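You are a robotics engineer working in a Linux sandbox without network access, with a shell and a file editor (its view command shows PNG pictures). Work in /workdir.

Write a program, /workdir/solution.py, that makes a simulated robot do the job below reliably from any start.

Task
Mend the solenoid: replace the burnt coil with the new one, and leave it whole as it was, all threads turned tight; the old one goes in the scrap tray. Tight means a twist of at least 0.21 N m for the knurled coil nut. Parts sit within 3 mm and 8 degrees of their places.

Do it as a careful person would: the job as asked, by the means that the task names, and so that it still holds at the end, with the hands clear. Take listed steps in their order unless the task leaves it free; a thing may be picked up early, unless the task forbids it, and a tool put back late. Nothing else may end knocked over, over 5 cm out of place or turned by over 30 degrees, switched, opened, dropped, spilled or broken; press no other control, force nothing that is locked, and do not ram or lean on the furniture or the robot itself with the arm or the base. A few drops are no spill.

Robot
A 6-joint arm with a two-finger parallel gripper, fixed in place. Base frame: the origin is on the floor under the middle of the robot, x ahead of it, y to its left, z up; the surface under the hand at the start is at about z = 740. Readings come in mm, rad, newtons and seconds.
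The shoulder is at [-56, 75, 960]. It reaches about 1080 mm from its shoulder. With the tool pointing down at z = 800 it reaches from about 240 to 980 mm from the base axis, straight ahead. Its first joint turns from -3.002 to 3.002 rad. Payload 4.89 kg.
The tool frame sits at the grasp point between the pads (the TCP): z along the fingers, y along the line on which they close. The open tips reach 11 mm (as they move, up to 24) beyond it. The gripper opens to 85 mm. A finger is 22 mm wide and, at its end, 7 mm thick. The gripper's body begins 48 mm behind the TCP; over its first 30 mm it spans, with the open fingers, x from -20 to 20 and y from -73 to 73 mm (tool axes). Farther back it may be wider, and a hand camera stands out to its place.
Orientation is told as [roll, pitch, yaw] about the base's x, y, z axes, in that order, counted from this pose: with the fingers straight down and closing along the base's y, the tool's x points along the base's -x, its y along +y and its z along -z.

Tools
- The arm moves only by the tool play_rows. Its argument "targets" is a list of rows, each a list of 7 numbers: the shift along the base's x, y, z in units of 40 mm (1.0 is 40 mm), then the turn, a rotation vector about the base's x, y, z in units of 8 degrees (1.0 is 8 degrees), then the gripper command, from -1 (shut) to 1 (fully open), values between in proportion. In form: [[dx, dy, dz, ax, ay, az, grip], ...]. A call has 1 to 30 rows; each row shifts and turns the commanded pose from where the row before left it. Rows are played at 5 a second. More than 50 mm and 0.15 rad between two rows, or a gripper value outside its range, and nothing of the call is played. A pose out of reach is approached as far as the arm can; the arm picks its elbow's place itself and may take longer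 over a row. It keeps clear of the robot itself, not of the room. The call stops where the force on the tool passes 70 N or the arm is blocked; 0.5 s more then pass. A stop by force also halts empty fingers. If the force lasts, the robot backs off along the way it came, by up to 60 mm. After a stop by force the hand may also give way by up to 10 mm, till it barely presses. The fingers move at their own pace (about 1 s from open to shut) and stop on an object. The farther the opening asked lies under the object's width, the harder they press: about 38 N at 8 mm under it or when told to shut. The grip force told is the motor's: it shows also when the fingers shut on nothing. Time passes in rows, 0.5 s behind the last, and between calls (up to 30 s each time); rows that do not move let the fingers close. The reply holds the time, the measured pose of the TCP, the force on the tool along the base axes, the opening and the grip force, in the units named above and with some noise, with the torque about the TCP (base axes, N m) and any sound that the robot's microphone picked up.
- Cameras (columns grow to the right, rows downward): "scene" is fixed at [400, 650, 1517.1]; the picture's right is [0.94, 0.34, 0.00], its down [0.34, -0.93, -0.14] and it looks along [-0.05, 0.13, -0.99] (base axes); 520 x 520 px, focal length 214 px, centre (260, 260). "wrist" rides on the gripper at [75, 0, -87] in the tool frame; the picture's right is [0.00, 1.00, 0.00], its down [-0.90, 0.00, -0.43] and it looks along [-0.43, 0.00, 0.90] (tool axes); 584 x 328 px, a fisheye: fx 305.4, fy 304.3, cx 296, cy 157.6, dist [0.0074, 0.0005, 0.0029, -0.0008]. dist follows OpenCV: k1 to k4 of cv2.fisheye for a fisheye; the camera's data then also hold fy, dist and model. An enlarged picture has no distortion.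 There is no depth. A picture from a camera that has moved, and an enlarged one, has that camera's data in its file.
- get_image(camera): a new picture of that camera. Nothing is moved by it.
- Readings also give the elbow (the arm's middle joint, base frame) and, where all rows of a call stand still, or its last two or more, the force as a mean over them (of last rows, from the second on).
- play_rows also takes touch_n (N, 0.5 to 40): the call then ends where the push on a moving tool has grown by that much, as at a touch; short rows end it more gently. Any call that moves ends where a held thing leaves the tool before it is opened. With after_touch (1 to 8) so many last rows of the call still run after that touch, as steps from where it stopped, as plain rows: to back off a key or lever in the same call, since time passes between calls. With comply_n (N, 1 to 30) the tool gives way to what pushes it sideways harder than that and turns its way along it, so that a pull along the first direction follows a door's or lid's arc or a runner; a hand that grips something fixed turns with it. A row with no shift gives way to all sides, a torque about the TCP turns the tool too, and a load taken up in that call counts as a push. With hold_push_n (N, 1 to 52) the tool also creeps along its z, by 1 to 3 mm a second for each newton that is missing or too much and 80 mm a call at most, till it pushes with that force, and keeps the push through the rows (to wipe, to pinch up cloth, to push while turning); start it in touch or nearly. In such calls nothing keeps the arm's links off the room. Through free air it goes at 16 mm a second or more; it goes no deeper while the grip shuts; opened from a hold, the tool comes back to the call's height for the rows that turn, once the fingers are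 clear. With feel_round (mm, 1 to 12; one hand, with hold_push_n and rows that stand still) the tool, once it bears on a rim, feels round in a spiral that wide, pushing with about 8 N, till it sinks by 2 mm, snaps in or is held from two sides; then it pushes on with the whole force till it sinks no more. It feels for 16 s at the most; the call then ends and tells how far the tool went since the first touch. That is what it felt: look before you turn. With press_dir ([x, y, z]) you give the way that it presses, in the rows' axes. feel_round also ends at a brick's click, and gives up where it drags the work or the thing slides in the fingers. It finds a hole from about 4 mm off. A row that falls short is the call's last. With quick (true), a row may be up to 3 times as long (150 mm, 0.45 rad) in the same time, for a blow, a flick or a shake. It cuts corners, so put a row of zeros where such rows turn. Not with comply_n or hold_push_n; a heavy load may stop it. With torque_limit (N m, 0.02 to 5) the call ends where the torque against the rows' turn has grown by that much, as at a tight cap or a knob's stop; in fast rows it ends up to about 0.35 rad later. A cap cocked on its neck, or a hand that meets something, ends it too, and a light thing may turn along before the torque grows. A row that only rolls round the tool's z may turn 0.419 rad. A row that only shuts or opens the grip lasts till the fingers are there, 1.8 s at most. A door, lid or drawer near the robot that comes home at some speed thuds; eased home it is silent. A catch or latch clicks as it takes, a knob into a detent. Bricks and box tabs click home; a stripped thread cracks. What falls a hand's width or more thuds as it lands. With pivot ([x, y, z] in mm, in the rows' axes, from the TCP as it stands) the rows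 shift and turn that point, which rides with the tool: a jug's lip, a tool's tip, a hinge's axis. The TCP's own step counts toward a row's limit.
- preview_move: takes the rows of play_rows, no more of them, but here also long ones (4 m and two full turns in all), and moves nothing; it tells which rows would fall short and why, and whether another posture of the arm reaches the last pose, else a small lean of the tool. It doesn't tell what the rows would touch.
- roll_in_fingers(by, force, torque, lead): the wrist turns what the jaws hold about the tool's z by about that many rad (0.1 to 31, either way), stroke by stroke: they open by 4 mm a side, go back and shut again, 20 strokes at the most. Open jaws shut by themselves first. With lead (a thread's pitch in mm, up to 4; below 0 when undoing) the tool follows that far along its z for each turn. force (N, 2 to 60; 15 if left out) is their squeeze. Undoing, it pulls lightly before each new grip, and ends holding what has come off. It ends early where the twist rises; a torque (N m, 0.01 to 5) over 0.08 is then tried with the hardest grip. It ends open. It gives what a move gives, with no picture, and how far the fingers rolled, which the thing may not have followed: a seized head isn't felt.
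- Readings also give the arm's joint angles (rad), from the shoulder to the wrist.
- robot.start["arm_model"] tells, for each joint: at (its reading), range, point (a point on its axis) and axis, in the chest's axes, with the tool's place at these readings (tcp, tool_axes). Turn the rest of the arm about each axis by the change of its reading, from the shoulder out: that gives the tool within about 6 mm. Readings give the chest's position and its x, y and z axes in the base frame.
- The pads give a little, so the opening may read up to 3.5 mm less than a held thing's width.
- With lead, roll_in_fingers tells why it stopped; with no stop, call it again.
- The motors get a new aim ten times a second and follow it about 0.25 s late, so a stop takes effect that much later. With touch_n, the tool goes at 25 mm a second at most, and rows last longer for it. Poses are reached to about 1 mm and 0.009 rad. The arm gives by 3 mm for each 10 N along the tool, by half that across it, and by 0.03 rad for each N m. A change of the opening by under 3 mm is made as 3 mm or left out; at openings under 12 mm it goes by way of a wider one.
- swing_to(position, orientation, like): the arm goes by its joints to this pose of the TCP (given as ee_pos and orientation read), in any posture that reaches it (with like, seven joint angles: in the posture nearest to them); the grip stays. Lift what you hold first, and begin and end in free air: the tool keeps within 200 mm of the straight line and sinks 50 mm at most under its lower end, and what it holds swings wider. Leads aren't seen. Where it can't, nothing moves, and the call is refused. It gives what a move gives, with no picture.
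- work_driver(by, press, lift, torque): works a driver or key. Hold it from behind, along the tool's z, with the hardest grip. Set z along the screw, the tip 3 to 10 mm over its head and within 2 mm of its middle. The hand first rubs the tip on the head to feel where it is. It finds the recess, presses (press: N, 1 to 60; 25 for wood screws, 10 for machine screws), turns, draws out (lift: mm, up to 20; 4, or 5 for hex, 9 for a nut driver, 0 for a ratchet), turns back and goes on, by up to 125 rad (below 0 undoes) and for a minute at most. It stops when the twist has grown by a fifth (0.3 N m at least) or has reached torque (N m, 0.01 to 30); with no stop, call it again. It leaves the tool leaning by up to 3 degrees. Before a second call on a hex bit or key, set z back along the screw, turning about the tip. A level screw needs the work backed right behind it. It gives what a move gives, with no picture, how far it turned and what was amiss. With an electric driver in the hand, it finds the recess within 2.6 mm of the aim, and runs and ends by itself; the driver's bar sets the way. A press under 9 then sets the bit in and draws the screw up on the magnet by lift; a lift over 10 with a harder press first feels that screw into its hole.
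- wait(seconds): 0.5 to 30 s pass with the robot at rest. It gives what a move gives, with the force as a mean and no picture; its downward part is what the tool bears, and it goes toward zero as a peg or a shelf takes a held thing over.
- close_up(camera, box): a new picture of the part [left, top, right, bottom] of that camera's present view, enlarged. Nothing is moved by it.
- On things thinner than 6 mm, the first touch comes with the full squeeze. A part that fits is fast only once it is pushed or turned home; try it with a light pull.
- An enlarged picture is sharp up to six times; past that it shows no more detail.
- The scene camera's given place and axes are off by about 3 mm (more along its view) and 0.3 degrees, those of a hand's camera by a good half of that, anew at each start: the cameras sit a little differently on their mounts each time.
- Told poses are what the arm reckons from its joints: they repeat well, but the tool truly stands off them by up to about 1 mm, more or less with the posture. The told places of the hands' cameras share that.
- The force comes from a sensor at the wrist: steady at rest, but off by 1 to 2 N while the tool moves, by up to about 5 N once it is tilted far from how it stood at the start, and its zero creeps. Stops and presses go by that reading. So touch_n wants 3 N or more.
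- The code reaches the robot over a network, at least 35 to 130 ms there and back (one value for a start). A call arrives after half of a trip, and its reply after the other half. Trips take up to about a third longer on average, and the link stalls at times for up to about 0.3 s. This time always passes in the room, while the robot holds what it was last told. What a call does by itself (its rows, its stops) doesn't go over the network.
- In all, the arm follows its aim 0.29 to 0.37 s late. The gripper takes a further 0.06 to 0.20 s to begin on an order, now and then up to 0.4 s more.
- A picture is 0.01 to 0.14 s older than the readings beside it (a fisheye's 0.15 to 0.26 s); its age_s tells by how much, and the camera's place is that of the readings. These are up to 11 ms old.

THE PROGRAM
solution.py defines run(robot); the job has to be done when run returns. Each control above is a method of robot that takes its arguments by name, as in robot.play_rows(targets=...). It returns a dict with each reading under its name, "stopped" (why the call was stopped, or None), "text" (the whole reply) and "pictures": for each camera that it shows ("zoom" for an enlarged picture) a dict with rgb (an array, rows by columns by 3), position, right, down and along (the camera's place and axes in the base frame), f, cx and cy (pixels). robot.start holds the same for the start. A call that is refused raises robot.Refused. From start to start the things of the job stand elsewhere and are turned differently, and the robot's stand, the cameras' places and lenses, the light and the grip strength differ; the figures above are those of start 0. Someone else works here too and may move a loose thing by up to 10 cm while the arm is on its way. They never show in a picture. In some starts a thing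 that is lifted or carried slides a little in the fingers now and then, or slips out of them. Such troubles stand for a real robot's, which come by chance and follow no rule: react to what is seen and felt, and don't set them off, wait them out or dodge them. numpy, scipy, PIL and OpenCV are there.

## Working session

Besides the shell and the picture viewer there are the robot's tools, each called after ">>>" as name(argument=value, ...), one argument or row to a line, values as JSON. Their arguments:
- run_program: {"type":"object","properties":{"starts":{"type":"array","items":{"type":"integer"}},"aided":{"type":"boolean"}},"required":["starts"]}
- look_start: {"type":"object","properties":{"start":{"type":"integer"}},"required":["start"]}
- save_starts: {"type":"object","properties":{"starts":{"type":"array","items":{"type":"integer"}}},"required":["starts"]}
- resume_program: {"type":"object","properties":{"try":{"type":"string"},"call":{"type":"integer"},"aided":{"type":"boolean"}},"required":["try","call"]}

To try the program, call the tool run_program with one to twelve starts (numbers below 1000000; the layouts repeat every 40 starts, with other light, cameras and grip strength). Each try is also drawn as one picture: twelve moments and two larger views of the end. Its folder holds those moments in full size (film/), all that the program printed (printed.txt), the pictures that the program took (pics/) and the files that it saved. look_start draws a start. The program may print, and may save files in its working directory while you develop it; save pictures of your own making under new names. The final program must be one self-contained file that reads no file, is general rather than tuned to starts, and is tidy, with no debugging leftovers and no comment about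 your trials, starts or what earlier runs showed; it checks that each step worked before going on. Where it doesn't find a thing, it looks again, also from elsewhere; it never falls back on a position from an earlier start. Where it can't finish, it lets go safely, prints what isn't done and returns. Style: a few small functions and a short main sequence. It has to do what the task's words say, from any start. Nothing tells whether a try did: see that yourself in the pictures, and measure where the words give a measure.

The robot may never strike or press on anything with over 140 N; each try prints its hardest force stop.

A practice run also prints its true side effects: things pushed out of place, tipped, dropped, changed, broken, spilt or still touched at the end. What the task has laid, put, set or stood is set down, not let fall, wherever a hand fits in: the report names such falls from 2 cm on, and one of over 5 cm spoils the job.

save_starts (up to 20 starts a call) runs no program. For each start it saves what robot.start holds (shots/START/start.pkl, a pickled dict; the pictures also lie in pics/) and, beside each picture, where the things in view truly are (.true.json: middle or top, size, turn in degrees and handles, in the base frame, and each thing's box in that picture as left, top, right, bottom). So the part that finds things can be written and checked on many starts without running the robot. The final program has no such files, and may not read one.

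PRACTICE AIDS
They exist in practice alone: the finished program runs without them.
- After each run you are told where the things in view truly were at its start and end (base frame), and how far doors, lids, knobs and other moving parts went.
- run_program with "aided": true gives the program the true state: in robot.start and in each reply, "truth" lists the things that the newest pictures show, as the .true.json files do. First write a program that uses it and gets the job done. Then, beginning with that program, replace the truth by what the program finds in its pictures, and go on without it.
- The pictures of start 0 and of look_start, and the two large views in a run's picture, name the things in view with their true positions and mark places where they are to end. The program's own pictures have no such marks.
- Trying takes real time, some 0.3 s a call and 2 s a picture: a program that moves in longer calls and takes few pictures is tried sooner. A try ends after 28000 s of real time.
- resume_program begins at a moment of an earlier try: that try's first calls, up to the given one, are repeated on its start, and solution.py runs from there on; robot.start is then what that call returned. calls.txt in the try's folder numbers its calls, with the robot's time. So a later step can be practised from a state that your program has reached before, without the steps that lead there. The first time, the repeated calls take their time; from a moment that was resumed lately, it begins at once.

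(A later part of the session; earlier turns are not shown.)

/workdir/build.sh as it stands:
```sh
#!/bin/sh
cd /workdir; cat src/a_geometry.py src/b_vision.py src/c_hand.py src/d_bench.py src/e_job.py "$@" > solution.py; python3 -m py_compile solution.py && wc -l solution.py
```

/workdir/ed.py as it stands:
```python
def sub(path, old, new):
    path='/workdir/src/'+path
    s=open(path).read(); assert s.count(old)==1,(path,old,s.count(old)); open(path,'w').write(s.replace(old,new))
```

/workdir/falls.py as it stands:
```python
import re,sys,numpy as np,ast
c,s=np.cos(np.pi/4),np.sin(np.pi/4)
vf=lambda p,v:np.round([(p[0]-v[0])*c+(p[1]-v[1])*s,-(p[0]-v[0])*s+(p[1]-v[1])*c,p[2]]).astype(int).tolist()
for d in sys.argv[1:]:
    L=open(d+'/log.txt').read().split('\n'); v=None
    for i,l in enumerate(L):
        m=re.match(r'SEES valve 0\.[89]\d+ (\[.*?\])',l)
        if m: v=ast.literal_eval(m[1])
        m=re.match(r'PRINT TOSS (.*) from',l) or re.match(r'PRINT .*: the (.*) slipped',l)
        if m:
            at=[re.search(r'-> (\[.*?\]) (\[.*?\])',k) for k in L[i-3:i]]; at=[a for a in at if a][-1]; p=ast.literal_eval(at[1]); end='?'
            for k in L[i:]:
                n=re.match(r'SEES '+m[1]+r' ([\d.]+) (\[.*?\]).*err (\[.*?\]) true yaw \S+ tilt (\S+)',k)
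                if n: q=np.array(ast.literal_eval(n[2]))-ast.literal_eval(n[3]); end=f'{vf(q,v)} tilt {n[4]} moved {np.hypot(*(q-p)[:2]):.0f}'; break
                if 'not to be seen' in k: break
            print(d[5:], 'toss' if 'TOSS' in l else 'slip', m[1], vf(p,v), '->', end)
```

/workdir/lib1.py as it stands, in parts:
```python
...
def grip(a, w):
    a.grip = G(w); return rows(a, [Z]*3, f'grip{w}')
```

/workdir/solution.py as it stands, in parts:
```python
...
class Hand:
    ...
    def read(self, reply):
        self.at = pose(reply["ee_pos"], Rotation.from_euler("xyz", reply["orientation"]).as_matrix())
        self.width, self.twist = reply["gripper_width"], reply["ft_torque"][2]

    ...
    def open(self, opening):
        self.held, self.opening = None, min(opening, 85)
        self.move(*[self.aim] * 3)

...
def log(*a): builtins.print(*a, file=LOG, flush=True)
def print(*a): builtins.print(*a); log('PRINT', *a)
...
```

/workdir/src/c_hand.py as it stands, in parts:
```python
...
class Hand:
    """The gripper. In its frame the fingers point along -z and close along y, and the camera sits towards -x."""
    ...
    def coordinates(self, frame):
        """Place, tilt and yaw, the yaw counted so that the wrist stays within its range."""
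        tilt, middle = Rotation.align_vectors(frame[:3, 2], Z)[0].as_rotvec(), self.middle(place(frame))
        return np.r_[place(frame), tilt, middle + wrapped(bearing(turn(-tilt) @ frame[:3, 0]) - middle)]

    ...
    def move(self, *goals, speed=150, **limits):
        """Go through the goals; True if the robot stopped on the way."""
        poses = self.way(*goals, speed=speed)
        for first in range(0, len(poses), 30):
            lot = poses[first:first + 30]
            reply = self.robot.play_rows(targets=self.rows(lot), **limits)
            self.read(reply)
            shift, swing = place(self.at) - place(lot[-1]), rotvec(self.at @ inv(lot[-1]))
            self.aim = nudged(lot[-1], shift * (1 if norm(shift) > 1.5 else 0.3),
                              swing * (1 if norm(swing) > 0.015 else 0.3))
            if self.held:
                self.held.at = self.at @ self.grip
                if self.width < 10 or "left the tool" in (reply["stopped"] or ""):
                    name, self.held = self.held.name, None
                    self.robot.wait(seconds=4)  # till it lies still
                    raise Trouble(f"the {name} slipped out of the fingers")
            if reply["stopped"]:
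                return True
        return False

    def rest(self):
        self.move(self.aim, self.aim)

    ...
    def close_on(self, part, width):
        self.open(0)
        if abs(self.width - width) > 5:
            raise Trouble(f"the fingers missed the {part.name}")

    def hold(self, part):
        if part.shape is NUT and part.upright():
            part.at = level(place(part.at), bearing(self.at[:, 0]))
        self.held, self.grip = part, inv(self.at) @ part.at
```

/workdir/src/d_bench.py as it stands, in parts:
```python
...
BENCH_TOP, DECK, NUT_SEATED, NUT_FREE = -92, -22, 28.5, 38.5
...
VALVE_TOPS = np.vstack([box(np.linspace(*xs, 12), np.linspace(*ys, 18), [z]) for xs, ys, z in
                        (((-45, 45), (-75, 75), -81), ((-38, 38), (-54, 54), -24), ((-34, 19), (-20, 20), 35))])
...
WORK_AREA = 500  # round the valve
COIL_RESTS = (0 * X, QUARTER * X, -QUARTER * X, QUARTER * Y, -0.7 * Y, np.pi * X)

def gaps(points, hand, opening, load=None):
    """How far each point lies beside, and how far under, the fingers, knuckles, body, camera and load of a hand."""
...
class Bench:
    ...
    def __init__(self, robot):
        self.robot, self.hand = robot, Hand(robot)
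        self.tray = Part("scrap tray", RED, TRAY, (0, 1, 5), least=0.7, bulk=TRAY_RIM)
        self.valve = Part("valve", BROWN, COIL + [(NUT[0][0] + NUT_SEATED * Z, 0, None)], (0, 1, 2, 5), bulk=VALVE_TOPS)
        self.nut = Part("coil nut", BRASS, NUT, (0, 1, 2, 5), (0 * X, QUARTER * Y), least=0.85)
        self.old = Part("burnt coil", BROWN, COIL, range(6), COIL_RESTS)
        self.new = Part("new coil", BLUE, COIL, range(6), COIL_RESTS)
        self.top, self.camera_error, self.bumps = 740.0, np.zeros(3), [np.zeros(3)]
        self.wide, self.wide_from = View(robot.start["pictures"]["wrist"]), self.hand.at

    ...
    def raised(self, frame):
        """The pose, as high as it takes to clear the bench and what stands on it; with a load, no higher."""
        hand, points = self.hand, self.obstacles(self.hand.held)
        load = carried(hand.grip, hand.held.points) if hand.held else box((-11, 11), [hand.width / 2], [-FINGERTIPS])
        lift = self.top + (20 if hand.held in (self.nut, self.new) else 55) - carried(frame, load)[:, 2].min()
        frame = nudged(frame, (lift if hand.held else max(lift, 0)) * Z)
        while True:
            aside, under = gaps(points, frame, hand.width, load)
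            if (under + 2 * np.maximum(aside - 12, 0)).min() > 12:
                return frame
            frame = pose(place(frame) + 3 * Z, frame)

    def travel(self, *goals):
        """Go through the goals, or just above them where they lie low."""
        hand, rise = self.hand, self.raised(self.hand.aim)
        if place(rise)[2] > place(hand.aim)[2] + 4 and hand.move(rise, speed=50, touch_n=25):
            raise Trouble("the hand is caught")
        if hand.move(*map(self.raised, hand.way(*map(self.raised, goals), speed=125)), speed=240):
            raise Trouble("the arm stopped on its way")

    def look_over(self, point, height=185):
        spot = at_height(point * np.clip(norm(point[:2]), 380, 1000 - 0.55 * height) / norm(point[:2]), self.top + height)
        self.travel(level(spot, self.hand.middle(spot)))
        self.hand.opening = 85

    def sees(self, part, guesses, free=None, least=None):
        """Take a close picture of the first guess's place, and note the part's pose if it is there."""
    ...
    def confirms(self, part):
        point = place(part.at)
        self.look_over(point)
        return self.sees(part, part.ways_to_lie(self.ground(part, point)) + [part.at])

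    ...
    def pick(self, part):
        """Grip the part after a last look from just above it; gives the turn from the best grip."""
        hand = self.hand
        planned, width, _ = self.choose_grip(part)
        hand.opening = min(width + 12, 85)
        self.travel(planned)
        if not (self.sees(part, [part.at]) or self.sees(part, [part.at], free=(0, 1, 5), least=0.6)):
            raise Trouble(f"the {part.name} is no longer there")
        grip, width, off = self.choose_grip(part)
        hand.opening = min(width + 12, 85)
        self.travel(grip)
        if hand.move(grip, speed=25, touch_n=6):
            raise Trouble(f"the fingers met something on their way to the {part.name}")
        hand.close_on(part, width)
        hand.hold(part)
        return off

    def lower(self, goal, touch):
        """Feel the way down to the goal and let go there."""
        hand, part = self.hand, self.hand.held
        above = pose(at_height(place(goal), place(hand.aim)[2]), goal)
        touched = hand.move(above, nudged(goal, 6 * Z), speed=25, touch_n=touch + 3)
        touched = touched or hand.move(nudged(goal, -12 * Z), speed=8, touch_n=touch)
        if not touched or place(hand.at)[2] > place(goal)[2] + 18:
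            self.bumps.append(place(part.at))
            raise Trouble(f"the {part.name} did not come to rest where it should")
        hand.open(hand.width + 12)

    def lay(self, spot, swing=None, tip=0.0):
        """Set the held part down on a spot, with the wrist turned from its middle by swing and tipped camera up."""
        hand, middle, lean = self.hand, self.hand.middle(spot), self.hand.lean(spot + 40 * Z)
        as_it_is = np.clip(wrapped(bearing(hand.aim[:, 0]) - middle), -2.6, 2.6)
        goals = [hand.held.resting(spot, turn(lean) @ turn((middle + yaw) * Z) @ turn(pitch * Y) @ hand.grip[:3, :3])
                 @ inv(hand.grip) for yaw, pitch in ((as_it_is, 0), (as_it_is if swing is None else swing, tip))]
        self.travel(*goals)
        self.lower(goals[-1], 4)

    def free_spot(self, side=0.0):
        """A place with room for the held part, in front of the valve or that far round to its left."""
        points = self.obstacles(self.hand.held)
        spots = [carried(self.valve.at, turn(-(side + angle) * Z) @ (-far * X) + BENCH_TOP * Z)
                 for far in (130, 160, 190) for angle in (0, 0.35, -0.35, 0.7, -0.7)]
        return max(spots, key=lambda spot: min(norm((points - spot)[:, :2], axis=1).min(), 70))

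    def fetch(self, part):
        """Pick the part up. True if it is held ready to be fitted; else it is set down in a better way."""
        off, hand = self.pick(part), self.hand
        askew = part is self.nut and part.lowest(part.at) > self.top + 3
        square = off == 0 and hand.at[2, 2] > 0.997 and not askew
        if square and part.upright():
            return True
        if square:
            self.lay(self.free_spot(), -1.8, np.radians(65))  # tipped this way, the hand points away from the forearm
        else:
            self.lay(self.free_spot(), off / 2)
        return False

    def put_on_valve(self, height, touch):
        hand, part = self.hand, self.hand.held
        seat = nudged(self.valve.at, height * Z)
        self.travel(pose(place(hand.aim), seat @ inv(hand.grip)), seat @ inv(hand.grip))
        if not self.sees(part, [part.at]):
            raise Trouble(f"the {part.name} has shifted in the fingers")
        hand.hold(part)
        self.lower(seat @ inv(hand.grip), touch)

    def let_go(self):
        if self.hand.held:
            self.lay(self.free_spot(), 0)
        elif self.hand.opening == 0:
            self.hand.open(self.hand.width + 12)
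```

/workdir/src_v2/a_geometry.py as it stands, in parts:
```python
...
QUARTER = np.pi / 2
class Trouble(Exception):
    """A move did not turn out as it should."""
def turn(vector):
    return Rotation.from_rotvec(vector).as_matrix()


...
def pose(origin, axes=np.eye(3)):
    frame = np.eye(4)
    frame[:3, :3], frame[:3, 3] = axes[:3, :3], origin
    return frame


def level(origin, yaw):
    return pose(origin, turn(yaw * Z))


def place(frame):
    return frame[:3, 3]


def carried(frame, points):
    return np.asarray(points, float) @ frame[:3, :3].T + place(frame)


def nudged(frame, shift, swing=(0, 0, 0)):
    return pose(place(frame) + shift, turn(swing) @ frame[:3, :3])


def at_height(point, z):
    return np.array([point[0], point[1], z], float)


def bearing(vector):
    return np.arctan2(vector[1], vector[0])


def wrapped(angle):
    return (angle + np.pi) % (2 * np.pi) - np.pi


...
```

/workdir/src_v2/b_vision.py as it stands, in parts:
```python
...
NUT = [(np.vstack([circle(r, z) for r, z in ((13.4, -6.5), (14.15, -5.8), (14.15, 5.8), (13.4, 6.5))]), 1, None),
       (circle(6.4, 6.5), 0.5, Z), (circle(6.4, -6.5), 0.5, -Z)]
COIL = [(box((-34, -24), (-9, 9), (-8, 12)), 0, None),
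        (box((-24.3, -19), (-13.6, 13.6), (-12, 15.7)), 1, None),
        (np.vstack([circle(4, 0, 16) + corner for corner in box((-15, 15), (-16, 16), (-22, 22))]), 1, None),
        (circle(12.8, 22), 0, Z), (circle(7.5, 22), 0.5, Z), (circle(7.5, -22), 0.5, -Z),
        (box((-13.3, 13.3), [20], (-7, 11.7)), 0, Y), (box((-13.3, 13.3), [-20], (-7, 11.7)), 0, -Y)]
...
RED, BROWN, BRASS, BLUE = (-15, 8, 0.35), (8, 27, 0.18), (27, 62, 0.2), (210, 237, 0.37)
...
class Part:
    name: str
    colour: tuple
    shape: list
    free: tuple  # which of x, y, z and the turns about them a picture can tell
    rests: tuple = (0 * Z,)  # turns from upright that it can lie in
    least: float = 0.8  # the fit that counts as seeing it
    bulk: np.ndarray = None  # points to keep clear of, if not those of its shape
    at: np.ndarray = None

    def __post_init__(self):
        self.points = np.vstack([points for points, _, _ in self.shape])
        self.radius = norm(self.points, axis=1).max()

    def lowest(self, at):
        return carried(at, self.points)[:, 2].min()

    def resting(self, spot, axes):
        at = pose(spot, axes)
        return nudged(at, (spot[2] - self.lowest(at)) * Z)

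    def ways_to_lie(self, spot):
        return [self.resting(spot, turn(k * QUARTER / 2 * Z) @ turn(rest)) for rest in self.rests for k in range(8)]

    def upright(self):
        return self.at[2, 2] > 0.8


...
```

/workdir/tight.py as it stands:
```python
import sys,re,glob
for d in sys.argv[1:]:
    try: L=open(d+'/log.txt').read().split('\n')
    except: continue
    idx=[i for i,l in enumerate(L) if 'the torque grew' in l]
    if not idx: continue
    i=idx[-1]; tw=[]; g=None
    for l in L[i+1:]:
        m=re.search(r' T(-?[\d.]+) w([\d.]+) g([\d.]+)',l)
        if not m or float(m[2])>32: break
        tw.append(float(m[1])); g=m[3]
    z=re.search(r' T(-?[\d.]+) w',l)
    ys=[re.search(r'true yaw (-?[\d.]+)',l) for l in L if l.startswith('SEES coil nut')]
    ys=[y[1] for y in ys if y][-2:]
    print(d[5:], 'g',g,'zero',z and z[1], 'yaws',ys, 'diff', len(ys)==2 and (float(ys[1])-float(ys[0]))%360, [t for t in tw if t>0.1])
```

```bash
cd /workdir && python3 - <<'E'
from ed import sub
sub('b_vision.py','''    bulk: np.ndarray = None''','''    sag: float = 0  # how far it can slide down in the fingers and still be held
    bulk: np.ndarray = None''')
sub('c_hand.py','''            if reply["stopped"]:
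                return True
        return False
''','''            if reply["stopped"]:
                return True
            if norm(shift) > 15 or norm(swing) > 0.15:
                raise Trouble("the arm fell short of its aim")
        return False
''')
sub('c_hand.py','''if abs(self.width - width) > 5:''','''if not width - 9 < self.width < width + 5:''')
sub('d_bench.py','''        self.valve = Part("valve", BROWN, COIL + [(NUT[0][0] + NUT_SEATED * Z, 0, None)], (0, 1, 2, 5), bulk=VALVE_TOPS)
        self.nut = Part("coil nut", BRASS, NUT, (0, 1, 2, 5), (0 * X, QUARTER * Y), least=0.85)
        self.old = Part("burnt coil", BROWN, COIL, range(6), COIL_RESTS)
        self.new = Part("new coil", BLUE, COIL, range(6), COIL_RESTS)
''','''        self.valve = Part("valve", BROWN, COIL_UNDER_NUT, (0, 1, 2, 5), least=0.68, bulk=VALVE_TOPS)
        self.nut = Part("coil nut", BRASS, NUT, (0, 1, 2, 5), (0 * X, QUARTER * Y), least=0.85)
        self.old = Part("burnt coil", BROWN, COIL, range(6), COIL_RESTS, least=0.7, sag=25)
        self.new = Part("new coil", BLUE, COIL, range(6), COIL_RESTS, sag=25)
''')
sub('d_bench.py','''COIL_RESTS = (''','''COIL_UNDER_NUT = COIL + [(NUT[0][0] + NUT_SEATED * Z, 0, None)]
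COIL_RESTS = (''')
sub('d_bench.py','''        lift = self.top + (20 if hand.held in (self.nut, self.new) else 55) - carried(frame, load)[:, 2].min()
        frame = nudged(frame, (lift if hand.held else max(lift, 0)) * Z)
        while True:
            aside, under = gaps(points, frame, hand.width, load)
''','''        lift = self.top + (25 if hand.held in (self.nut, self.new) else 55) - carried(frame, load)[:, 2].min()
        frame = nudged(frame, (lift if hand.held else max(lift, 0)) * Z)
        while True:
            aside, under = gaps(points, frame, hand.width, load - hand.held.sag * Z if hand.held else None)
''')
sub('d_bench.py','''    def look_over(self, point, height=185):
        spot = at_height(point * np.clip(norm(point[:2]), 380, 1000 - 0.55 * height) / norm(point[:2]), self.top + height)
        self.travel(level(spot, self.hand.middle(spot)))
''','''    def look_over(self, point, height=185, swing=0):
        spot = point * np.clip(norm(point[:2]), 380, 1000 - 0.55 * height) / norm(point[:2])
        self.travel(level(at_height(spot, self.top + height), self.hand.middle(spot) + swing))
''')
sub('d_bench.py','''        point = place(part.at)
        self.look_over(point)
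''','''        """Look closely at the part's last place; at a coil from the side, where its two ends differ most."""
        point = place(part.at)
        sideways = (bearing(part.at[:, 0]) - self.hand.middle(point)) % np.pi - QUARTER
        self.look_over(point, swing=0 if part in (self.tray, self.nut) else sideways)
''')
sub('d_bench.py','''        self.travel(planned)
''','''        self.travel(pose(place(hand.aim), planned), planned)
''')
sub('d_bench.py','''    def lower(self, goal, touch):
        """Feel the way down to the goal and let go there."""
''','''    def lower(self, goal, touch, leeway=18):
        """Feel the way down to the goal and let go there, unless the touch comes sooner than the leeway allows."""
''')
sub('d_bench.py','''nudged(goal, -12 * Z), speed=8, touch_n=touch)
        if not touched or place(hand.at)[2] > place(goal)[2] + 18:''','''nudged(goal, -40 * Z), speed=8, touch_n=touch)
        if not touched or place(hand.at)[2] > place(goal)[2] + part.sag + leeway:''')
sub('d_bench.py','''    def lay(self, spot, swing=None, tip=0.0):
        """Set the held part down on a spot, with the wrist turned from its middle by swing and tipped camera up."""
        hand, middle, lean = self.hand, self.hand.middle(spot), self.hand.lean(spot + 40 * Z)
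        as_it_is = np.clip(wrapped(bearing(hand.aim[:, 0]) - middle), -2.6, 2.6)
        goals = [hand.held.resting(spot, turn(lean) @ turn((middle + yaw) * Z) @ turn(pitch * Y) @ hand.grip[:3, :3])
                 @ inv(hand.grip) for yaw, pitch in ((as_it_is, 0), (as_it_is if swing is None else swing, tip))]
        self.travel(*goals)
        self.lower(goals[-1], 4)
''','''    def lay(self, spot, swing=None, tip=0.0, leeway=18):
        """Set the held part down on a spot, with the wrist turned from its middle by swing and tipped camera up."""
        hand, middle, lean = self.hand, self.hand.middle(spot), self.hand.lean(spot + 40 * Z)
        now = hand.coordinates(hand.aim)
        yaw = np.clip(now[6], middle - 2.6, middle + 2.6)
        on_the_way = turn(max(lean, now[3:6], key=norm)) @ turn(yaw * Z)
        at_the_end = turn(lean) @ turn((yaw if swing is None else middle + swing) * Z) @ turn(tip * Y)
        goals = [hand.held.resting(spot, axes @ hand.grip[:3, :3]) @ inv(hand.grip) for axes in (on_the_way, at_the_end)]
        self.travel(*goals)
        self.lower(goals[-1], 4, leeway)
''')
sub('d_bench.py','hand.at[2, 2] > 0.997','hand.at[2, 2] > 0.9995')
sub('d_bench.py','''        if not self.sees(part, [part.at]):
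            raise Trouble(f"the {part.name} has shifted in the fingers")
        hand.hold(part)
''','''        seen = self.sees(part, [part.at, nudged(part.at, -0.7 * part.sag * Z)])
        hand.hold(part)
        if not seen or part.at[2, 2] < 0.985:
            raise Trouble(f"the {part.name} has turned in the fingers")
''')
sub('d_bench.py','self.lay(self.free_spot(), 0)','self.lay(self.free_spot(), 0, leeway=np.inf)')
E
./build.sh src/z_dev.py; cat ed.py
```

```text
704 solution.py
def sub(path, old, new):
    path='/workdir/src/'+path
    s=open(path).read(); assert s.count(old)==1,(path,old,s.count(old)); open(path,'w').write(s.replace(old,new))
```

>>> run_program(
  starts=[40,42,45,50,51,52,53,54,55,56,57,58],
  aided=true,
)

```text
start 40: the program ran to its end; ended at 592 s after 260 calls; force stops 0; side effects: none; picture: runs/026_start40/film.png
truly, at the start (base frame, mm): new coil middle [278.0, 770.0, 762.0], turned 86.0 degrees; knurled coil nut middle [537.0, 608.0, 860.0], turned -45.0 degrees; burnt coil middle [532.0, 603.0, 832.0], turned -45.0 degrees; scrap tray top [700.0, 474.0, 744.0], turned -45.0 degrees
truly, at the end (base frame, mm): new coil middle [532.0, 603.0, 832.0], turned -46.0 degrees; knurled coil nut middle [537.0, 608.0, 860.0], turned 109.0 degrees; burnt coil middle [694.0, 467.0, 766.0], turned -45.0 degrees; scrap tray top [700.0, 474.0, 744.0], turned -45.0 degrees; scrap tray middle [700.0, 474.0, 755.0], turned -45.0 degrees
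The solenoid is mended.
calls 260 time 591.9

start 42: the program ran to its end; ended at 604 s after 255 calls; force stops 0; side effects: none; picture: runs/026_start42/film.png
truly, at the start (base frame, mm): new coil middle [455.0, 784.0, 762.0], turned -56.0 degrees; knurled coil nut middle [537.0, 608.0, 860.0], turned -45.0 degrees; burnt coil middle [532.0, 603.0, 832.0], turned -45.0 degrees; scrap tray top [700.0, 474.0, 744.0], turned -45.0 degrees
truly, at the end (base frame, mm): new coil middle [532.0, 603.0, 832.0], turned -45.0 degrees; knurled coil nut middle [537.0, 608.0, 860.0], turned 110.0 degrees; burnt coil middle [694.0, 467.0, 766.0], turned -45.0 degrees; scrap tray top [700.0, 474.0, 744.0], turned -45.0 degrees; scrap tray middle [700.0, 474.0, 755.0], turned -45.0 degrees
The solenoid is mended.
calls 255 time 603.9

start 45: the program ran to its end; ended at 624 s after 269 calls; force stops 0; side effects: none; picture: runs/026_start45/film.png
truly, at the start (base frame, mm): new coil middle [593.0, 761.0, 762.0], turned -171.0 degrees; knurled coil nut middle [643.0, 644.0, 860.0], turned -45.0 degrees; burnt coil middle [638.0, 638.0, 832.0], turned -45.0 degrees; scrap tray top [806.0, 509.0, 744.0], turned -45.0 degrees
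truly, at the end (base frame, mm): new coil middle [638.0, 638.0, 832.0], turned -45.0 degrees; knurled coil nut middle [643.0, 644.0, 860.0], turned 109.0 degrees; burnt coil middle [800.0, 505.0, 766.0], turned -45.0 degrees; scrap tray top [806.0, 509.0, 744.0], turned -45.0 degrees; scrap tray middle [806.0, 509.0, 755.0], turned -45.0 degrees
The solenoid is mended.
calls 269 time 623.9

start 50: the program ran to its end; ended at 608 s after 267 calls; force stops 0; side effects: none; picture: runs/026_start50/film.png
truly, at the start (base frame, mm): new coil middle [565.0, 640.0, 762.0], turned -85.0 degrees; burnt coil middle [674.0, 603.0, 832.0], turned -45.0 degrees; scrap tray top [841.0, 474.0, 744.0], turned -45.0 degrees
truly, at the end (base frame, mm): new coil middle [673.0, 603.0, 832.0], turned -45.0 degrees; knurled coil nut middle [679.0, 608.0, 860.0], turned 94.0 degrees; burnt coil middle [836.0, 468.0, 766.0], turned -45.0 degrees; scrap tray top [841.0, 474.0, 744.0], turned -45.0 degrees; scrap tray middle [841.0, 474.0, 755.0], turned -45.0 degrees
The solenoid is mended.
calls 267 time 607.7

start 51: the program ran to its end; ended at 601 s after 245 calls; force stops 0; side effects: none; picture: runs/026_start51/film.png
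truly, at the start (base frame, mm): new coil middle [475.0, 580.0, 762.0], turned 60.0 degrees; knurled coil nut middle [643.0, 502.0, 860.0], turned -45.0 degrees; burnt coil middle [638.0, 497.0, 832.0], turned -45.0 degrees; scrap tray top [806.0, 368.0, 744.0], turned -45.0 degrees
truly, at the end (base frame, mm): new coil middle [638.0, 497.0, 832.0], turned -45.0 degrees; knurled coil nut middle [643.0, 502.0, 860.0], turned 109.0 degrees; burnt coil middle [800.0, 361.0, 766.0], turned -45.0 degrees; scrap tray top [806.0, 368.0, 744.0], turned -45.0 degrees; scrap tray middle [806.0, 368.0, 755.0], turned -45.0 degrees
The solenoid is mended.
calls 245 time 601.4

start 52: the program ran to its end; ended at 836 s after 374 calls; force stops 0; side effects: none; picture: runs/026_start52/film.png
truly, at the start (base frame, mm): new coil middle [410.0, 687.0, 762.0], turned -172.0 degrees; knurled coil nut middle [537.0, 608.0, 860.0], turned -45.0 degrees; burnt coil middle [532.0, 603.0, 832.0], turned -45.0 degrees; scrap tray top [700.0, 474.0, 744.0], turned -45.0 degrees
truly, at the end (base frame, mm): new coil middle [532.0, 603.0, 832.0], turned -46.0 degrees; knurled coil nut middle [537.0, 608.0, 860.0], turned 112.0 degrees; burnt coil middle [694.0, 466.0, 766.0], turned -45.0 degrees; scrap tray top [700.0, 474.0, 744.0], turned -45.0 degrees; scrap tray middle [700.0, 474.0, 755.0], turned -45.0 degrees
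fit_new_coil: the new coil slipped out of the fingers
fit_new_coil: the new coil slipped out of the fingers
The solenoid is mended.
calls 374 time 836.5

start 53: the program ran to its end; ended at 694 s after 322 calls; force stops 0; side effects: none; picture: runs/026_start53/film.png
truly, at the start (base frame, mm): new coil middle [378.0, 883.0, 762.0], turned -151.0 degrees; knurled coil nut middle [573.0, 643.0, 860.0], turned -45.0 degrees; burnt coil middle [567.0, 638.0, 832.0], turned -45.0 degrees; scrap tray top [735.0, 509.0, 744.0], turned -45.0 degrees
truly, at the end (base frame, mm): new coil middle [567.0, 638.0, 832.0], turned -45.0 degrees; knurled coil nut middle [573.0, 643.0, 860.0], turned 114.0 degrees; burnt coil middle [729.0, 503.0, 766.0], turned -45.0 degrees; scrap tray top [735.0, 509.0, 744.0], turned -45.0 degrees; scrap tray middle [735.0, 509.0, 755.0], turned -45.0 degrees
put_on_nut: the coil nut is no longer there
put_on_nut: the coil nut slipped out of the fingers
The solenoid is mended.
calls 322 time 694.0

start 54: the program ran to its end; ended at 651 s after 289 calls; force stops 0; side effects: none; picture: runs/026_start54/film.png
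truly, at the start (base frame, mm): new coil middle [499.0, 518.0, 762.0], turned 155.0 degrees; knurled coil nut middle [608.0, 467.0, 860.0], turned -45.0 degrees; burnt coil middle [603.0, 461.0, 832.0], turned -45.0 degrees; scrap tray top [771.0, 332.0, 744.0], turned -45.0 degrees
truly, at the end (base frame, mm): new coil middle [603.0, 461.0, 832.0], turned -45.0 degrees; knurled coil nut middle [608.0, 467.0, 860.0], turned 111.0 degrees; burnt coil middle [765.0, 326.0, 766.0], turned -45.0 degrees; scrap tray top [771.0, 332.0, 744.0], turned -45.0 degrees; scrap tray middle [771.0, 332.0, 755.0], turned -45.0 degrees
fit_new_coil: the fingers missed the new coil
The solenoid is mended.
calls 289 time 650.8

start 55: the program ran to its end; ended at 604 s after 257 calls; force stops 0; side effects: none; picture: runs/026_start55/film.png
truly, at the start (base frame, mm): new coil middle [386.0, 706.0, 762.0], turned 116.0 degrees; knurled coil nut middle [679.0, 537.0, 860.0], turned -45.0 degrees; burnt coil middle [674.0, 532.0, 832.0], turned -45.0 degrees; scrap tray top [841.0, 403.0, 744.0], turned -45.0 degrees
truly, at the end (base frame, mm): new coil middle [673.0, 532.0, 832.0], turned -45.0 degrees; knurled coil nut middle [679.0, 537.0, 860.0], turned 110.0 degrees; burnt coil middle [835.0, 398.0, 766.0], turned -46.0 degrees; scrap tray top [841.0, 403.0, 744.0], turned -45.0 degrees; scrap tray middle [841.0, 403.0, 755.0], turned -45.0 degrees
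The solenoid is mended.
calls 257 time 603.6

start 56: the program ran to its end; ended at 555 s after 244 calls; force stops 0; side effects: none; picture: runs/026_start56/film.png
truly, at the start (base frame, mm): new coil middle [455.0, 558.0, 762.0], turned -34.0 degrees; knurled coil nut middle [537.0, 679.0, 860.0], turned -45.0 degrees; burnt coil middle [532.0, 674.0, 832.0], turned -45.0 degrees; scrap tray top [700.0, 544.0, 744.0], turned -45.0 degrees
truly, at the end (base frame, mm): new coil middle [532.0, 674.0, 832.0], turned -45.0 degrees; knurled coil nut middle [537.0, 679.0, 860.0], turned 99.0 degrees; burnt coil middle [693.0, 538.0, 766.0], turned -45.0 degrees; scrap tray top [700.0, 544.0, 744.0], turned -45.0 degrees; scrap tray middle [700.0, 544.0, 755.0], turned -45.0 degrees
The solenoid is mended.
calls 244 time 554.8

start 57: the program ran to its end; ended at 631 s after 275 calls; force stops 0; side effects: none; picture: runs/026_start57/film.png
truly, at the start (base frame, mm): new coil middle [486.0, 699.0, 762.0], turned 28.0 degrees; knurled coil nut middle [573.0, 573.0, 860.0], turned -45.0 degrees; burnt coil middle [567.0, 568.0, 832.0], turned -45.0 degrees; scrap tray top [735.0, 439.0, 744.0], turned -45.0 degrees
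truly, at the end (base frame, mm): new coil middle [567.0, 567.0, 832.0], turned -45.0 degrees; knurled coil nut middle [573.0, 573.0, 860.0], turned 109.0 degrees; burnt coil middle [729.0, 432.0, 766.0], turned -45.0 degrees; scrap tray top [735.0, 439.0, 744.0], turned -45.0 degrees; scrap tray middle [735.0, 439.0, 755.0], turned -45.0 degrees; leaflet middle [634.0, 799.0, 873.0], turned -44.0 degrees
put_on_nut: the fingers missed the coil nut
The solenoid is mended.
calls 275 time 630.5

start 58: the program ran to its end; ended at 566 s after 244 calls; force stops 0; side effects: none; picture: runs/026_start58/film.png
truly, at the start (base frame, mm): new coil middle [319.0, 802.0, 762.0], turned -99.0 degrees; knurled coil nut middle [502.0, 643.0, 860.0], turned -45.0 degrees; burnt coil middle [497.0, 638.0, 832.0], turned -45.0 degrees; scrap tray top [665.0, 509.0, 744.0], turned -45.0 degrees
truly, at the end (base frame, mm): new coil middle [497.0, 638.0, 832.0], turned -45.0 degrees; knurled coil nut middle [502.0, 643.0, 860.0], turned 103.0 degrees; burnt coil middle [659.0, 503.0, 766.0], turned -45.0 degrees; scrap tray top [665.0, 509.0, 744.0], turned -45.0 degrees; scrap tray middle [665.0, 509.0, 755.0], turned -45.0 degrees
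The solenoid is mended.
calls 244 time 566.0
```

```bash
cd /workdir && cp solution.py keep_026.py && python3 tight.py runs/025* runs/026* | cut -c1-170; python3 falls.py runs/026*; cat > margins.py <<'E'
import sys,re,ast,collections,numpy as np
S=collections.defaultdict(list)
for d in sys.argv[1:]:
    L=open(d+'/log.txt').read().split('\n')
    nut=[re.match(r'SEES coil nut (\S+) (\[.*?\])',l) for l in L if l.startswith('SEES coil nut')]
    axis=np.array(ast.literal_eval(nut[-1][2]))
    i=[k for k,l in enumerate(L) if l.startswith('STEP put_on_nut')][0]
    c=re.match(r'SEES new coil (\S+) (\[.*?\]) yaw (\S+) z-axis (\[.*?\])',L[i-1]); p=np.array(ast.literal_eval(c[2]))
    k=[k for k,l in enumerate(L) if "'touch_n': 3}" in l][-1]; z=ast.literal_eval(re.search(r'-> (\[.*?\])',L[k])[1])[2]-30-28.5
    e=np.r_[p[:2]-axis[:2],p[2]-z]
    F=[(np.linalg.norm(ast.literal_eval(m[1])),l[:6]) for l in L for m in [re.search(r' F(\[.*?\])',l)] if m]
    print(d[9:],'coil check',np.round(e,1),round(np.linalg.norm(e),1),'yaw',c[3],c[4],'| nut over seat',round(axis[2]-z-28.5,1),'| max F %.0f%s'%max(F))
    for l in L:
        m=re.match(r'SEES (.*?) (-?[\d.]+) \[.*err (\[.*?\])',l)
        if m and np.linalg.norm(ast.literal_eval(m[3])[:2])<16: S[m[1]].append(float(m[2]))
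for k in S: print(k,sorted(S[k])[:8])
E
python3 margins.py runs/026*
```

```text
025_start18 g 42.7 zero -0.01 yaws ['92.0', '110.0'] diff 18.0 [0.14, 0.11, 0.25, 0.24, 0.29, 0.28, 0.28, 0.3, 0.16, 0.27]
025_start19 g 40.1 zero -0.01 yaws ['95.0', '109.0'] diff 14.0 [0.31, 0.33]
025_start41 g 40.9 zero -0.02 yaws ['82.0', '101.0'] diff 19.0 [0.15, 0.18, 0.18, 0.18, 0.19, 0.21, 0.26, 0.15, 0.27, 0.2, 0.18, 0.26, 0.29, 0.22, 0.22, 0.26, 0.25, 0.19,
025_start42 g 46.9 zero 0.02 yaws ['94.0', '112.0'] diff 18.0 [0.12, 0.13, 0.29, 0.29, 0.32, 0.27, 0.32]
025_start43 g 39.0 zero 0.02 yaws ['92.0', '110.0'] diff 18.0 [0.11, 0.16, 0.23, 0.26, 0.26, 0.24, 0.23, 0.25, 0.27]
025_start44 g 46.8 zero 0.0 yaws ['92.0', '110.0'] diff 18.0 [0.21, 0.28, 0.27, 0.34, 0.32]
025_start45 g 47.9 zero 0.0 yaws ['92.0', '109.0'] diff 17.0 [0.23, 0.23, 0.28, 0.29, 0.31, 0.27, 0.36]
025_start46 g 44.5 zero 0.01 yaws ['111.0', '128.0'] diff 17.0 [0.36, 0.36]
025_start47 g 41.6 zero 0.04 yaws ['93.0', '110.0'] diff 17.0 [0.15, 0.24, 0.31, 0.32]
025_start48 g 34.5 zero 0.03 yaws ['87.0', '105.0'] diff 18.0 [0.13, 0.15, 0.22, 0.2, 0.25, 0.27, 0.29, 0.3, 0.25, 0.31, 0.33]
025_start49 g 38.7 zero -0.01 yaws ['84.0', '102.0'] diff 18.0 [0.15, 0.23, 0.23, 0.23, 0.23, 0.24, 0.3, 0.3]
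026_start40 g 43.5 zero 0.0 yaws ['92.0', '109.0'] diff 17.0 [0.11, 0.14, 0.28, 0.25, 0.23, 0.28, 0.29, 0.29, 0.32, 0.39, 0.42]
026_start42 g 46.7 zero 0.01 yaws ['93.0', '110.0'] diff 17.0 [0.18, 0.21, 0.23, 0.26, 0.28, 0.32, 0.29, 0.27, 0.3, 0.33]
026_start45 g 47.8 zero 0.04 yaws ['91.0', '109.0'] diff 18.0 [0.15, 0.11, 0.27, 0.25, 0.36, 0.34]
026_start50 g 42.6 zero 0.02 yaws ['78.0', '94.0'] diff 16.0 [0.28, 0.4, 0.34]
026_start51 g 44.2 zero 0.02 yaws ['92.0', '109.0'] diff 17.0 [0.23, 0.27, 0.33, 0.29, 0.34]
026_start52 g 40.8 zero 0.01 yaws ['94.0', '112.0'] diff 18.0 [0.22, 0.22, 0.28, 0.26, 0.33, 0.33]
026_start53 g 43.7 zero 0.03 yaws ['97.0', '114.0'] diff 17.0 [0.14, 0.22, 0.2, 0.27, 0.3, 0.37, 0.35]
026_start54 g 47.4 zero -0.03 yaws ['94.0', '111.0'] diff 17.0 [0.31, 0.26, 0.33]
026_start55 g 48.9 zero 0.03 yaws ['93.0', '110.0'] diff 17.0 [0.24, 0.36, 0.37]
026_start56 g 44.1 zero 0.02 yaws ['82.0', '99.0'] diff 17.0 [0.27, 0.24, 0.37, 0.38]
026_start57 g 42.6 zero 0.0 yaws ['91.0', '109.0'] diff 18.0 [0.16, 0.24, 0.27, 0.33, 0.33]
026_start58 g 39.7 zero 0.0 yaws ['87.0', '103.0'] diff 16.0 [0.26, 0.35, 0.27, 0.38]
026_start52 slip new coil [-19, 61, 916] -> [-134, 90, 771] tilt 149 moved 119
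026_start52 slip new coil [-59, -30, 938] -> [-101, -84, 765] tilt 0 moved 68
026_start53 slip coil nut [2, 86, 851] -> [4, 132, 746] tilt 0 moved 46
start40 coil check [-0.3 -0.2 -0.6] 0.7 yaw 44.9 [-0.01, 0.01, 1.0] | nut over seat 1.2 | max F 16 #203 
start42 coil check [ 0.3 -1.  -1.2] 1.6 yaw 45.5 [-0.01, 0.01, 1.0] | nut over seat 1.2 | max F 12 #198 
start45 coil check [ 0.1 -0.6 -0.3] 0.7 yaw 44.7 [-0.01, 0.0, 1.0] | nut over seat 1.0 | max F 9 #242 
start50 coil check [-0.2 -0.3 -0.8] 0.9 yaw 45.1 [-0.01, 0.01, 1.0] | nut over seat 0.9 | max F 10 #56 9
start51 coil check [-0.2 -0.5 -0.7] 0.9 yaw 45.0 [-0.01, 0.01, 1.0] | nut over seat 0.8 | max F 7 #198 
start52 coil check [ 0.3 -0.5 -0.6] 0.8 yaw 44.5 [-0.01, 0.01, 1.0] | nut over seat 1.4 | max F 11 #315 
start53 coil check [-0.6 -0.1 -0.2] 0.6 yaw 45.0 [-0.01, 0.01, 1.0] | nut over seat 0.8 | max F 10 #276 
start54 coil check [ 0.  -0.4 -0.4] 0.6 yaw 45.7 [-0.01, 0.01, 1.0] | nut over seat 1.4 | max F 11 #273 
start55 coil check [ 0.1 -0.5 -0.6] 0.8 yaw 45.6 [-0.01, 0.0, 1.0] | nut over seat 1.5 | max F 9 #235 
start56 coil check [-0.3 -0.1 -0.5] 0.6 yaw 45.0 [-0.01, 0.0, 1.0] | nut over seat 1.5 | max F 12 #28 3
start57 coil check [ 0.2 -0.8 -0.9] 1.2 yaw 45.3 [-0.01, 0.01, 1.0] | nut over seat 0.8 | max F 11 #254 
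start58 coil check [ 0.7 -0.1 -1. ] 1.2 yaw 45.5 [-0.01, -0.0, 1.0] | nut over seat 1.1 | max F 10 #70 1
scrap tray [0.83, 0.836, 0.85, 0.86, 0.863, 0.865, 0.866, 0.867]
valve [0.822, 0.825, 0.864, 0.868, 0.878, 0.879, 0.883, 0.883]
coil nut [0.769, 0.77, 0.77, 0.771, 0.772, 0.772, 0.773, 0.774]
new coil [0.894, 0.906, 0.906, 0.925, 0.925, 0.925, 0.927, 0.934]
burnt coil [0.855, 0.871, 0.872, 0.872, 0.876, 0.876, 0.876, 0.876]
```

```bash
cd /workdir && cat > solution.py <<'E'
import numpy as np
def run(robot):
    robot.play_rows(targets=[[0,0,0,0,0,0,-0.05]]*3)
    r=robot.wait(seconds=2); print('open', r['ft_torque'][2])
    robot.play_rows(targets=[[0,0,0,0,0,0,-1]]*3)
    out=[]
    for i in range(45):
        r=robot.play_rows(targets=[[0,0,0,0,0,np.degrees(0.008)/8,-1],[0,0,0,0,0,0,-1]]); out.append((round(r['orientation'][2],3),r['ft_torque'][2]))
    print(out)
    robot.play_rows(targets=[[0,0,0,0,0,0,0]]*3); robot.play_rows(targets=[[0,0,1,0,0,0,0]]*2); robot.get_image(camera='wrist')
E
grep -n "w27.9 g4" runs/022_start12/log.txt | sed -n 1,3p | cut -c1-120
```

```text
59: #46 66.8 n=3 d=[0.0, 0.0, 0.0] r=[-0.0, -0.0, 0.0]  -> [538.6, 609.4, 881.3] [-0.002, 0.002, -1.815] F[-0.12, -0.07,
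60: #47 68.3 n=5 d=[0.0, 0.0, 8.0] r=[-0.0, 0.0, 0.0] {'touch_n': 8} -> [538.6, 609.4, 881.3] [-0.004, 0.002, -1.815] F[
61: #48 75.0 n=30 d=[-0.0, -0.5, 0.5] r=[0.0, -0.01, 3.95]  -> [539.0, 606.6, 882.0] [0.003, 0.002, 2.133] F[-0.9, -6.3,
```

>>> resume_program(
  try="runs/022_start12",
  call=252,
)

```text
start 12: the program ran to its end; ended at 621 s after 51 calls; force stops 0; side effects: none; picture: runs/027_start12/film.png
truly, at the start (base frame, mm): new coil middle [410.0, 687.0, 762.0], turned -172.0 degrees; knurled coil nut middle [537.0, 608.0, 860.0], turned -45.0 degrees; burnt coil middle [532.0, 603.0, 832.0], turned -45.0 degrees; scrap tray top [700.0, 474.0, 744.0], turned -45.0 degrees
truly, at the end (base frame, mm): new coil middle [532.0, 603.0, 832.0], turned -46.0 degrees; knurled coil nut middle [537.0, 608.0, 861.0], turned 122.0 degrees; burnt coil middle [694.0, 467.0, 766.0], turned -45.0 degrees; scrap tray top [700.0, 474.0, 744.0], turned -45.0 degrees; scrap tray middle [700.0, 474.0, 755.0], turned -45.0 degrees; leaflet middle [701.0, 869.0, 873.0], turned -51.0 degrees
open -0.01
[(-1.613, -0.14), (-1.602, -0.27), (-1.597, -0.17), (-1.591, -0.24), (-1.578, -0.14), (-1.571, -0.07), (-1.564, -0.09), (-1.552, -0.1), (-1.545, -0.07), (-1.536, -0.05), (-1.527, -0.05), (-1.518, -0.04), (-1.512, -0.02), (-1.503, -0.03), (-1.494, -0.03), (-1.487, -0.03), (-1.478, -0.03), (-1.471, -0.03), (-1.462, -0.02), (-1.454, -0.03), (-1.447, -0.03), (-1.438, -0.03), (-1.429, -0.02), (-1.422, -0.02), (-1.414, -0.04), (-1.407, -0.04), (-1.398, -0.02), (-1.389, -0.02), (-1.382, -0.03), (-1.373, -0.04), (-1.367, -0.03), (-1.358, -0.04), (-1.349, -0.04), (-1.342, -0.02), (-1.333, -0.01), (-1.326, -0.03), (-1.318, -0.04), (-1.309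, -0.02), (-1.302, -0.02), (-1.294, -0.02), (-1.286, -0.04), (-1.278, -0.02), (-1.269, -0.02), (-1.262, -0.03), (-1.253, -0.03)]
```

>>> resume_program(
  try="runs/022_start12",
  call=46,
)

```text
start 12: the program ran to its end; ended at 124 s after 51 calls; force stops 0; side effects: none; picture: runs/028_start12/film.png
truly, at the start (base frame, mm): new coil middle [410.0, 687.0, 762.0], turned -172.0 degrees; knurled coil nut middle [537.0, 608.0, 860.0], turned -45.0 degrees; burnt coil middle [532.0, 603.0, 832.0], turned -45.0 degrees; scrap tray top [700.0, 474.0, 744.0], turned -45.0 degrees
truly, at the end (base frame, mm): new coil middle [410.0, 687.0, 762.0], turned -172.0 degrees; knurled coil nut middle [537.0, 608.0, 861.0], turned -25.0 degrees; burnt coil middle [532.0, 603.0, 832.0], turned -45.0 degrees; scrap tray top [700.0, 474.0, 744.0], turned -45.0 degrees; scrap tray middle [700.0, 474.0, 755.0], turned -45.0 degrees; leaflet middle [701.0, 869.0, 873.0], turned -51.0 degrees
open 0.0
[(-1.806, -0.01), (-1.798, -0.01), (-1.791, -0.02), (-1.791, -0.03), (-1.775, -0.03), (-1.768, -0.04), (-1.759, -0.04), (-1.751, -0.03), (-1.744, -0.02), (-1.735, -0.03), (-1.728, -0.04), (-1.719, -0.04), (-1.71, -0.02), (-1.703, -0.04), (-1.695, -0.04), (-1.688, -0.03), (-1.679, -0.03), (-1.67, -0.04), (-1.663, -0.05), (-1.654, -0.04), (-1.646, -0.05), (-1.637, -0.04), (-1.637, -0.03), (-1.623, -0.03), (-1.615, -0.03), (-1.606, -0.03), (-1.597, -0.04), (-1.597, -0.01), (-1.588, -0.04), (-1.579, -0.04), (-1.571, -0.04), (-1.562, -0.04), (-1.553, -0.04), (-1.544, -0.03), (-1.536, -0.04), (-1.529, -0.04), (-1.52, -0.03), (-1.511, -0.05), (-1.503, -0.04), (-1.496, -0.03), (-1.485, -0.05), (-1.478, -0.06), (-1.469, -0.05), (-1.461, -0.05), (-1.452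, -0.04)]
```

```bash
cd /workdir && cat > src/z_slide.py <<'E'
_close_on = Hand.close_on
def close_on(hand, part, width):
    if part.sag:
        up = SLIDE.uniform(12, 24); hand.move(nudged(hand.aim, up * Z), speed=25); part.at = nudged(part.at, up * Z); log('PRINT shallow by', round(up))
    _close_on(hand, part, width)
Hand.close_on = close_on
SLIDE = np.random.default_rng(1)
E
./build.sh src/z_dev.py src/z_stress.py src/z_slide.py
```

```text
738 solution.py
```

>>> run_program(
  starts=[81,85,90,96],
  aided=true,
)

```text
start 81: the program ran to its end; ended at 816 s after 481 calls; force stops 0; side effects: sv coil on the floor; sv coil was dropped, not set down; picture: runs/029_start81/film.png
truly, at the start (base frame, mm): new coil middle [478.0, 689.0, 762.0], turned 47.0 degrees; burnt coil middle [638.0, 638.0, 832.0], turned -45.0 degrees; scrap tray top [806.0, 509.0, 744.0], turned -45.0 degrees
truly, at the end (base frame, mm): new coil middle [-558.0, 766.0, 27.0], turned 47.0 degrees; knurled coil nut middle [574.0, 788.0, 746.0], turned 90.0 degrees; burnt coil middle [815.0, 509.0, 766.0], turned -98.0 degrees; scrap tray top [806.0, 509.0, 744.0], turned -45.0 degrees; scrap tray middle [806.0, 509.0, 755.0], turned -45.0 degrees
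TOSS burnt coil from 148 mm
RECOVERED 61
toss: the new coil slipped out of the fingers
toss: the new coil slipped out of the fingers
toss: the new coil is no longer there
TOSS new coil from 77 mm
RECOVERED 75
toss: the new coil slipped out of the fingers
TOSS new coil from 85 mm
fit_new_coil: the new coil is not to be seen
fit_new_coil: the new coil is not to be seen
fit_new_coil: the new coil is not to be seen
fit_new_coil: the new coil is not to be seen
LOST 202
calls 481 time 815.7

start 85: the program ran to its end; ended at 940 s after 616 calls; force stops 0; side effects: none; picture: runs/029_start85/film.png
truly, at the start (base frame, mm): new coil middle [593.0, 760.0, 762.0], turned -171.0 degrees; knurled coil nut middle [643.0, 643.0, 860.0], turned -45.0 degrees; burnt coil middle [638.0, 638.0, 832.0], turned -45.0 degrees; scrap tray top [806.0, 509.0, 744.0], turned -45.0 degrees
truly, at the end (base frame, mm): new coil middle [618.0, 908.0, 762.0], turned -68.0 degrees; knurled coil nut middle [496.0, 707.0, 746.0], turned 89.0 degrees; burnt coil middle [807.0, 520.0, 764.0], turned 49.0 degrees; scrap tray top [806.0, 509.0, 744.0], turned -45.0 degrees
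TOSS burnt coil from 96 mm
RECOVERED 68
toss: the new coil slipped out of the fingers
toss: the new coil is no longer there
toss: the fingers missed the new coil
TOSS new coil from 85 mm
fit_new_coil: the place is out of reach
fit_new_coil: the place is out of reach
fit_new_coil: the new coil is not to be seen
fit_new_coil: the new coil is not to be seen
fit_new_coil: the place is out of reach
fit_new_coil: the place is out of reach
LOST 445
calls 616 time 940.0

start 90: the program ran to its end; ended at 1205 s after 678 calls; force stops 0; side effects: none; picture: runs/029_start90/film.png
truly, at the start (base frame, mm): new coil middle [565.0, 640.0, 762.0], turned -85.0 degrees; knurled coil nut middle [679.0, 608.0, 860.0], turned -45.0 degrees; burnt coil middle [674.0, 603.0, 832.0], turned -45.0 degrees; scrap tray top [841.0, 474.0, 744.0], turned -45.0 degrees
truly, at the end (base frame, mm): new coil middle [674.0, 602.0, 832.0], turned -45.0 degrees; knurled coil nut middle [679.0, 608.0, 871.0], turned 8.0 degrees; burnt coil middle [852.0, 474.0, 764.0], turned -109.0 degrees; scrap tray top [841.0, 474.0, 744.0], turned -45.0 degrees; scrap tray middle [841.0, 474.0, 755.0], turned -45.0 degrees
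TOSS burnt coil from 145 mm
scrap_old_coil: the fingers missed the burnt coil
RECOVERED 88
TOSS new coil from 108 mm
RECOVERED 160
toss: the arm fell short of its aim
toss: the arm fell short of its aim
TOSS new coil from 114 mm
RECOVERED 79
toss: the arm fell short of its aim
TOSS new coil from 148 mm
RECOVERED 46
TOSS coil nut from 81 mm
RECOVERED 47
TOSS coil nut from 95 mm
RECOVERED 47
TOSS coil nut from 144 mm
RECOVERED 47
toss: the arm fell short of its aim
TOSS coil nut from 141 mm
RECOVERED 37
calls 678 time 1204.7

start 96: the program ran to its end; ended at 1137 s after 662 calls; force stops 0; side effects: sv coil was dropped, not set down; sv nut was dropped, not set down; sv burnt was dropped, not set down; picture: runs/029_start96/film.png
truly, at the start (base frame, mm): new coil middle [455.0, 558.0, 762.0], turned -34.0 degrees; knurled coil nut middle [537.0, 679.0, 860.0], turned -45.0 degrees; burnt coil middle [532.0, 674.0, 832.0], turned -45.0 degrees; scrap tray top [700.0, 544.0, 744.0], turned -45.0 degrees
truly, at the end (base frame, mm): new coil middle [533.0, 674.0, 832.0], turned -45.0 degrees; knurled coil nut middle [484.0, 628.0, 746.0], turned 80.0 degrees; burnt coil middle [701.0, 536.0, 764.0], turned -136.0 degrees; scrap tray top [700.0, 544.0, 744.0], turned -45.0 degrees; scrap tray middle [700.0, 544.0, 755.0], turned -45.0 degrees
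TOSS burnt coil from 85 mm
RECOVERED 63
TOSS new coil from 123 mm
RECOVERED 96
TOSS new coil from 148 mm
RECOVERED 129
TOSS new coil from 89 mm
RECOVERED 124
TOSS coil nut from 134 mm
RECOVERED 37
TOSS coil nut from 78 mm
RECOVERED 99
TOSS coil nut from 112 mm
seat_nut: the fingers met something on their way to the coil nut
seat_nut: the fingers met something on their way to the coil nut
seat_nut: the fingers met something on their way to the coil nut
seat_nut: the fingers met something on their way to the coil nut
LOST 99
calls 662 time 1136.7
```

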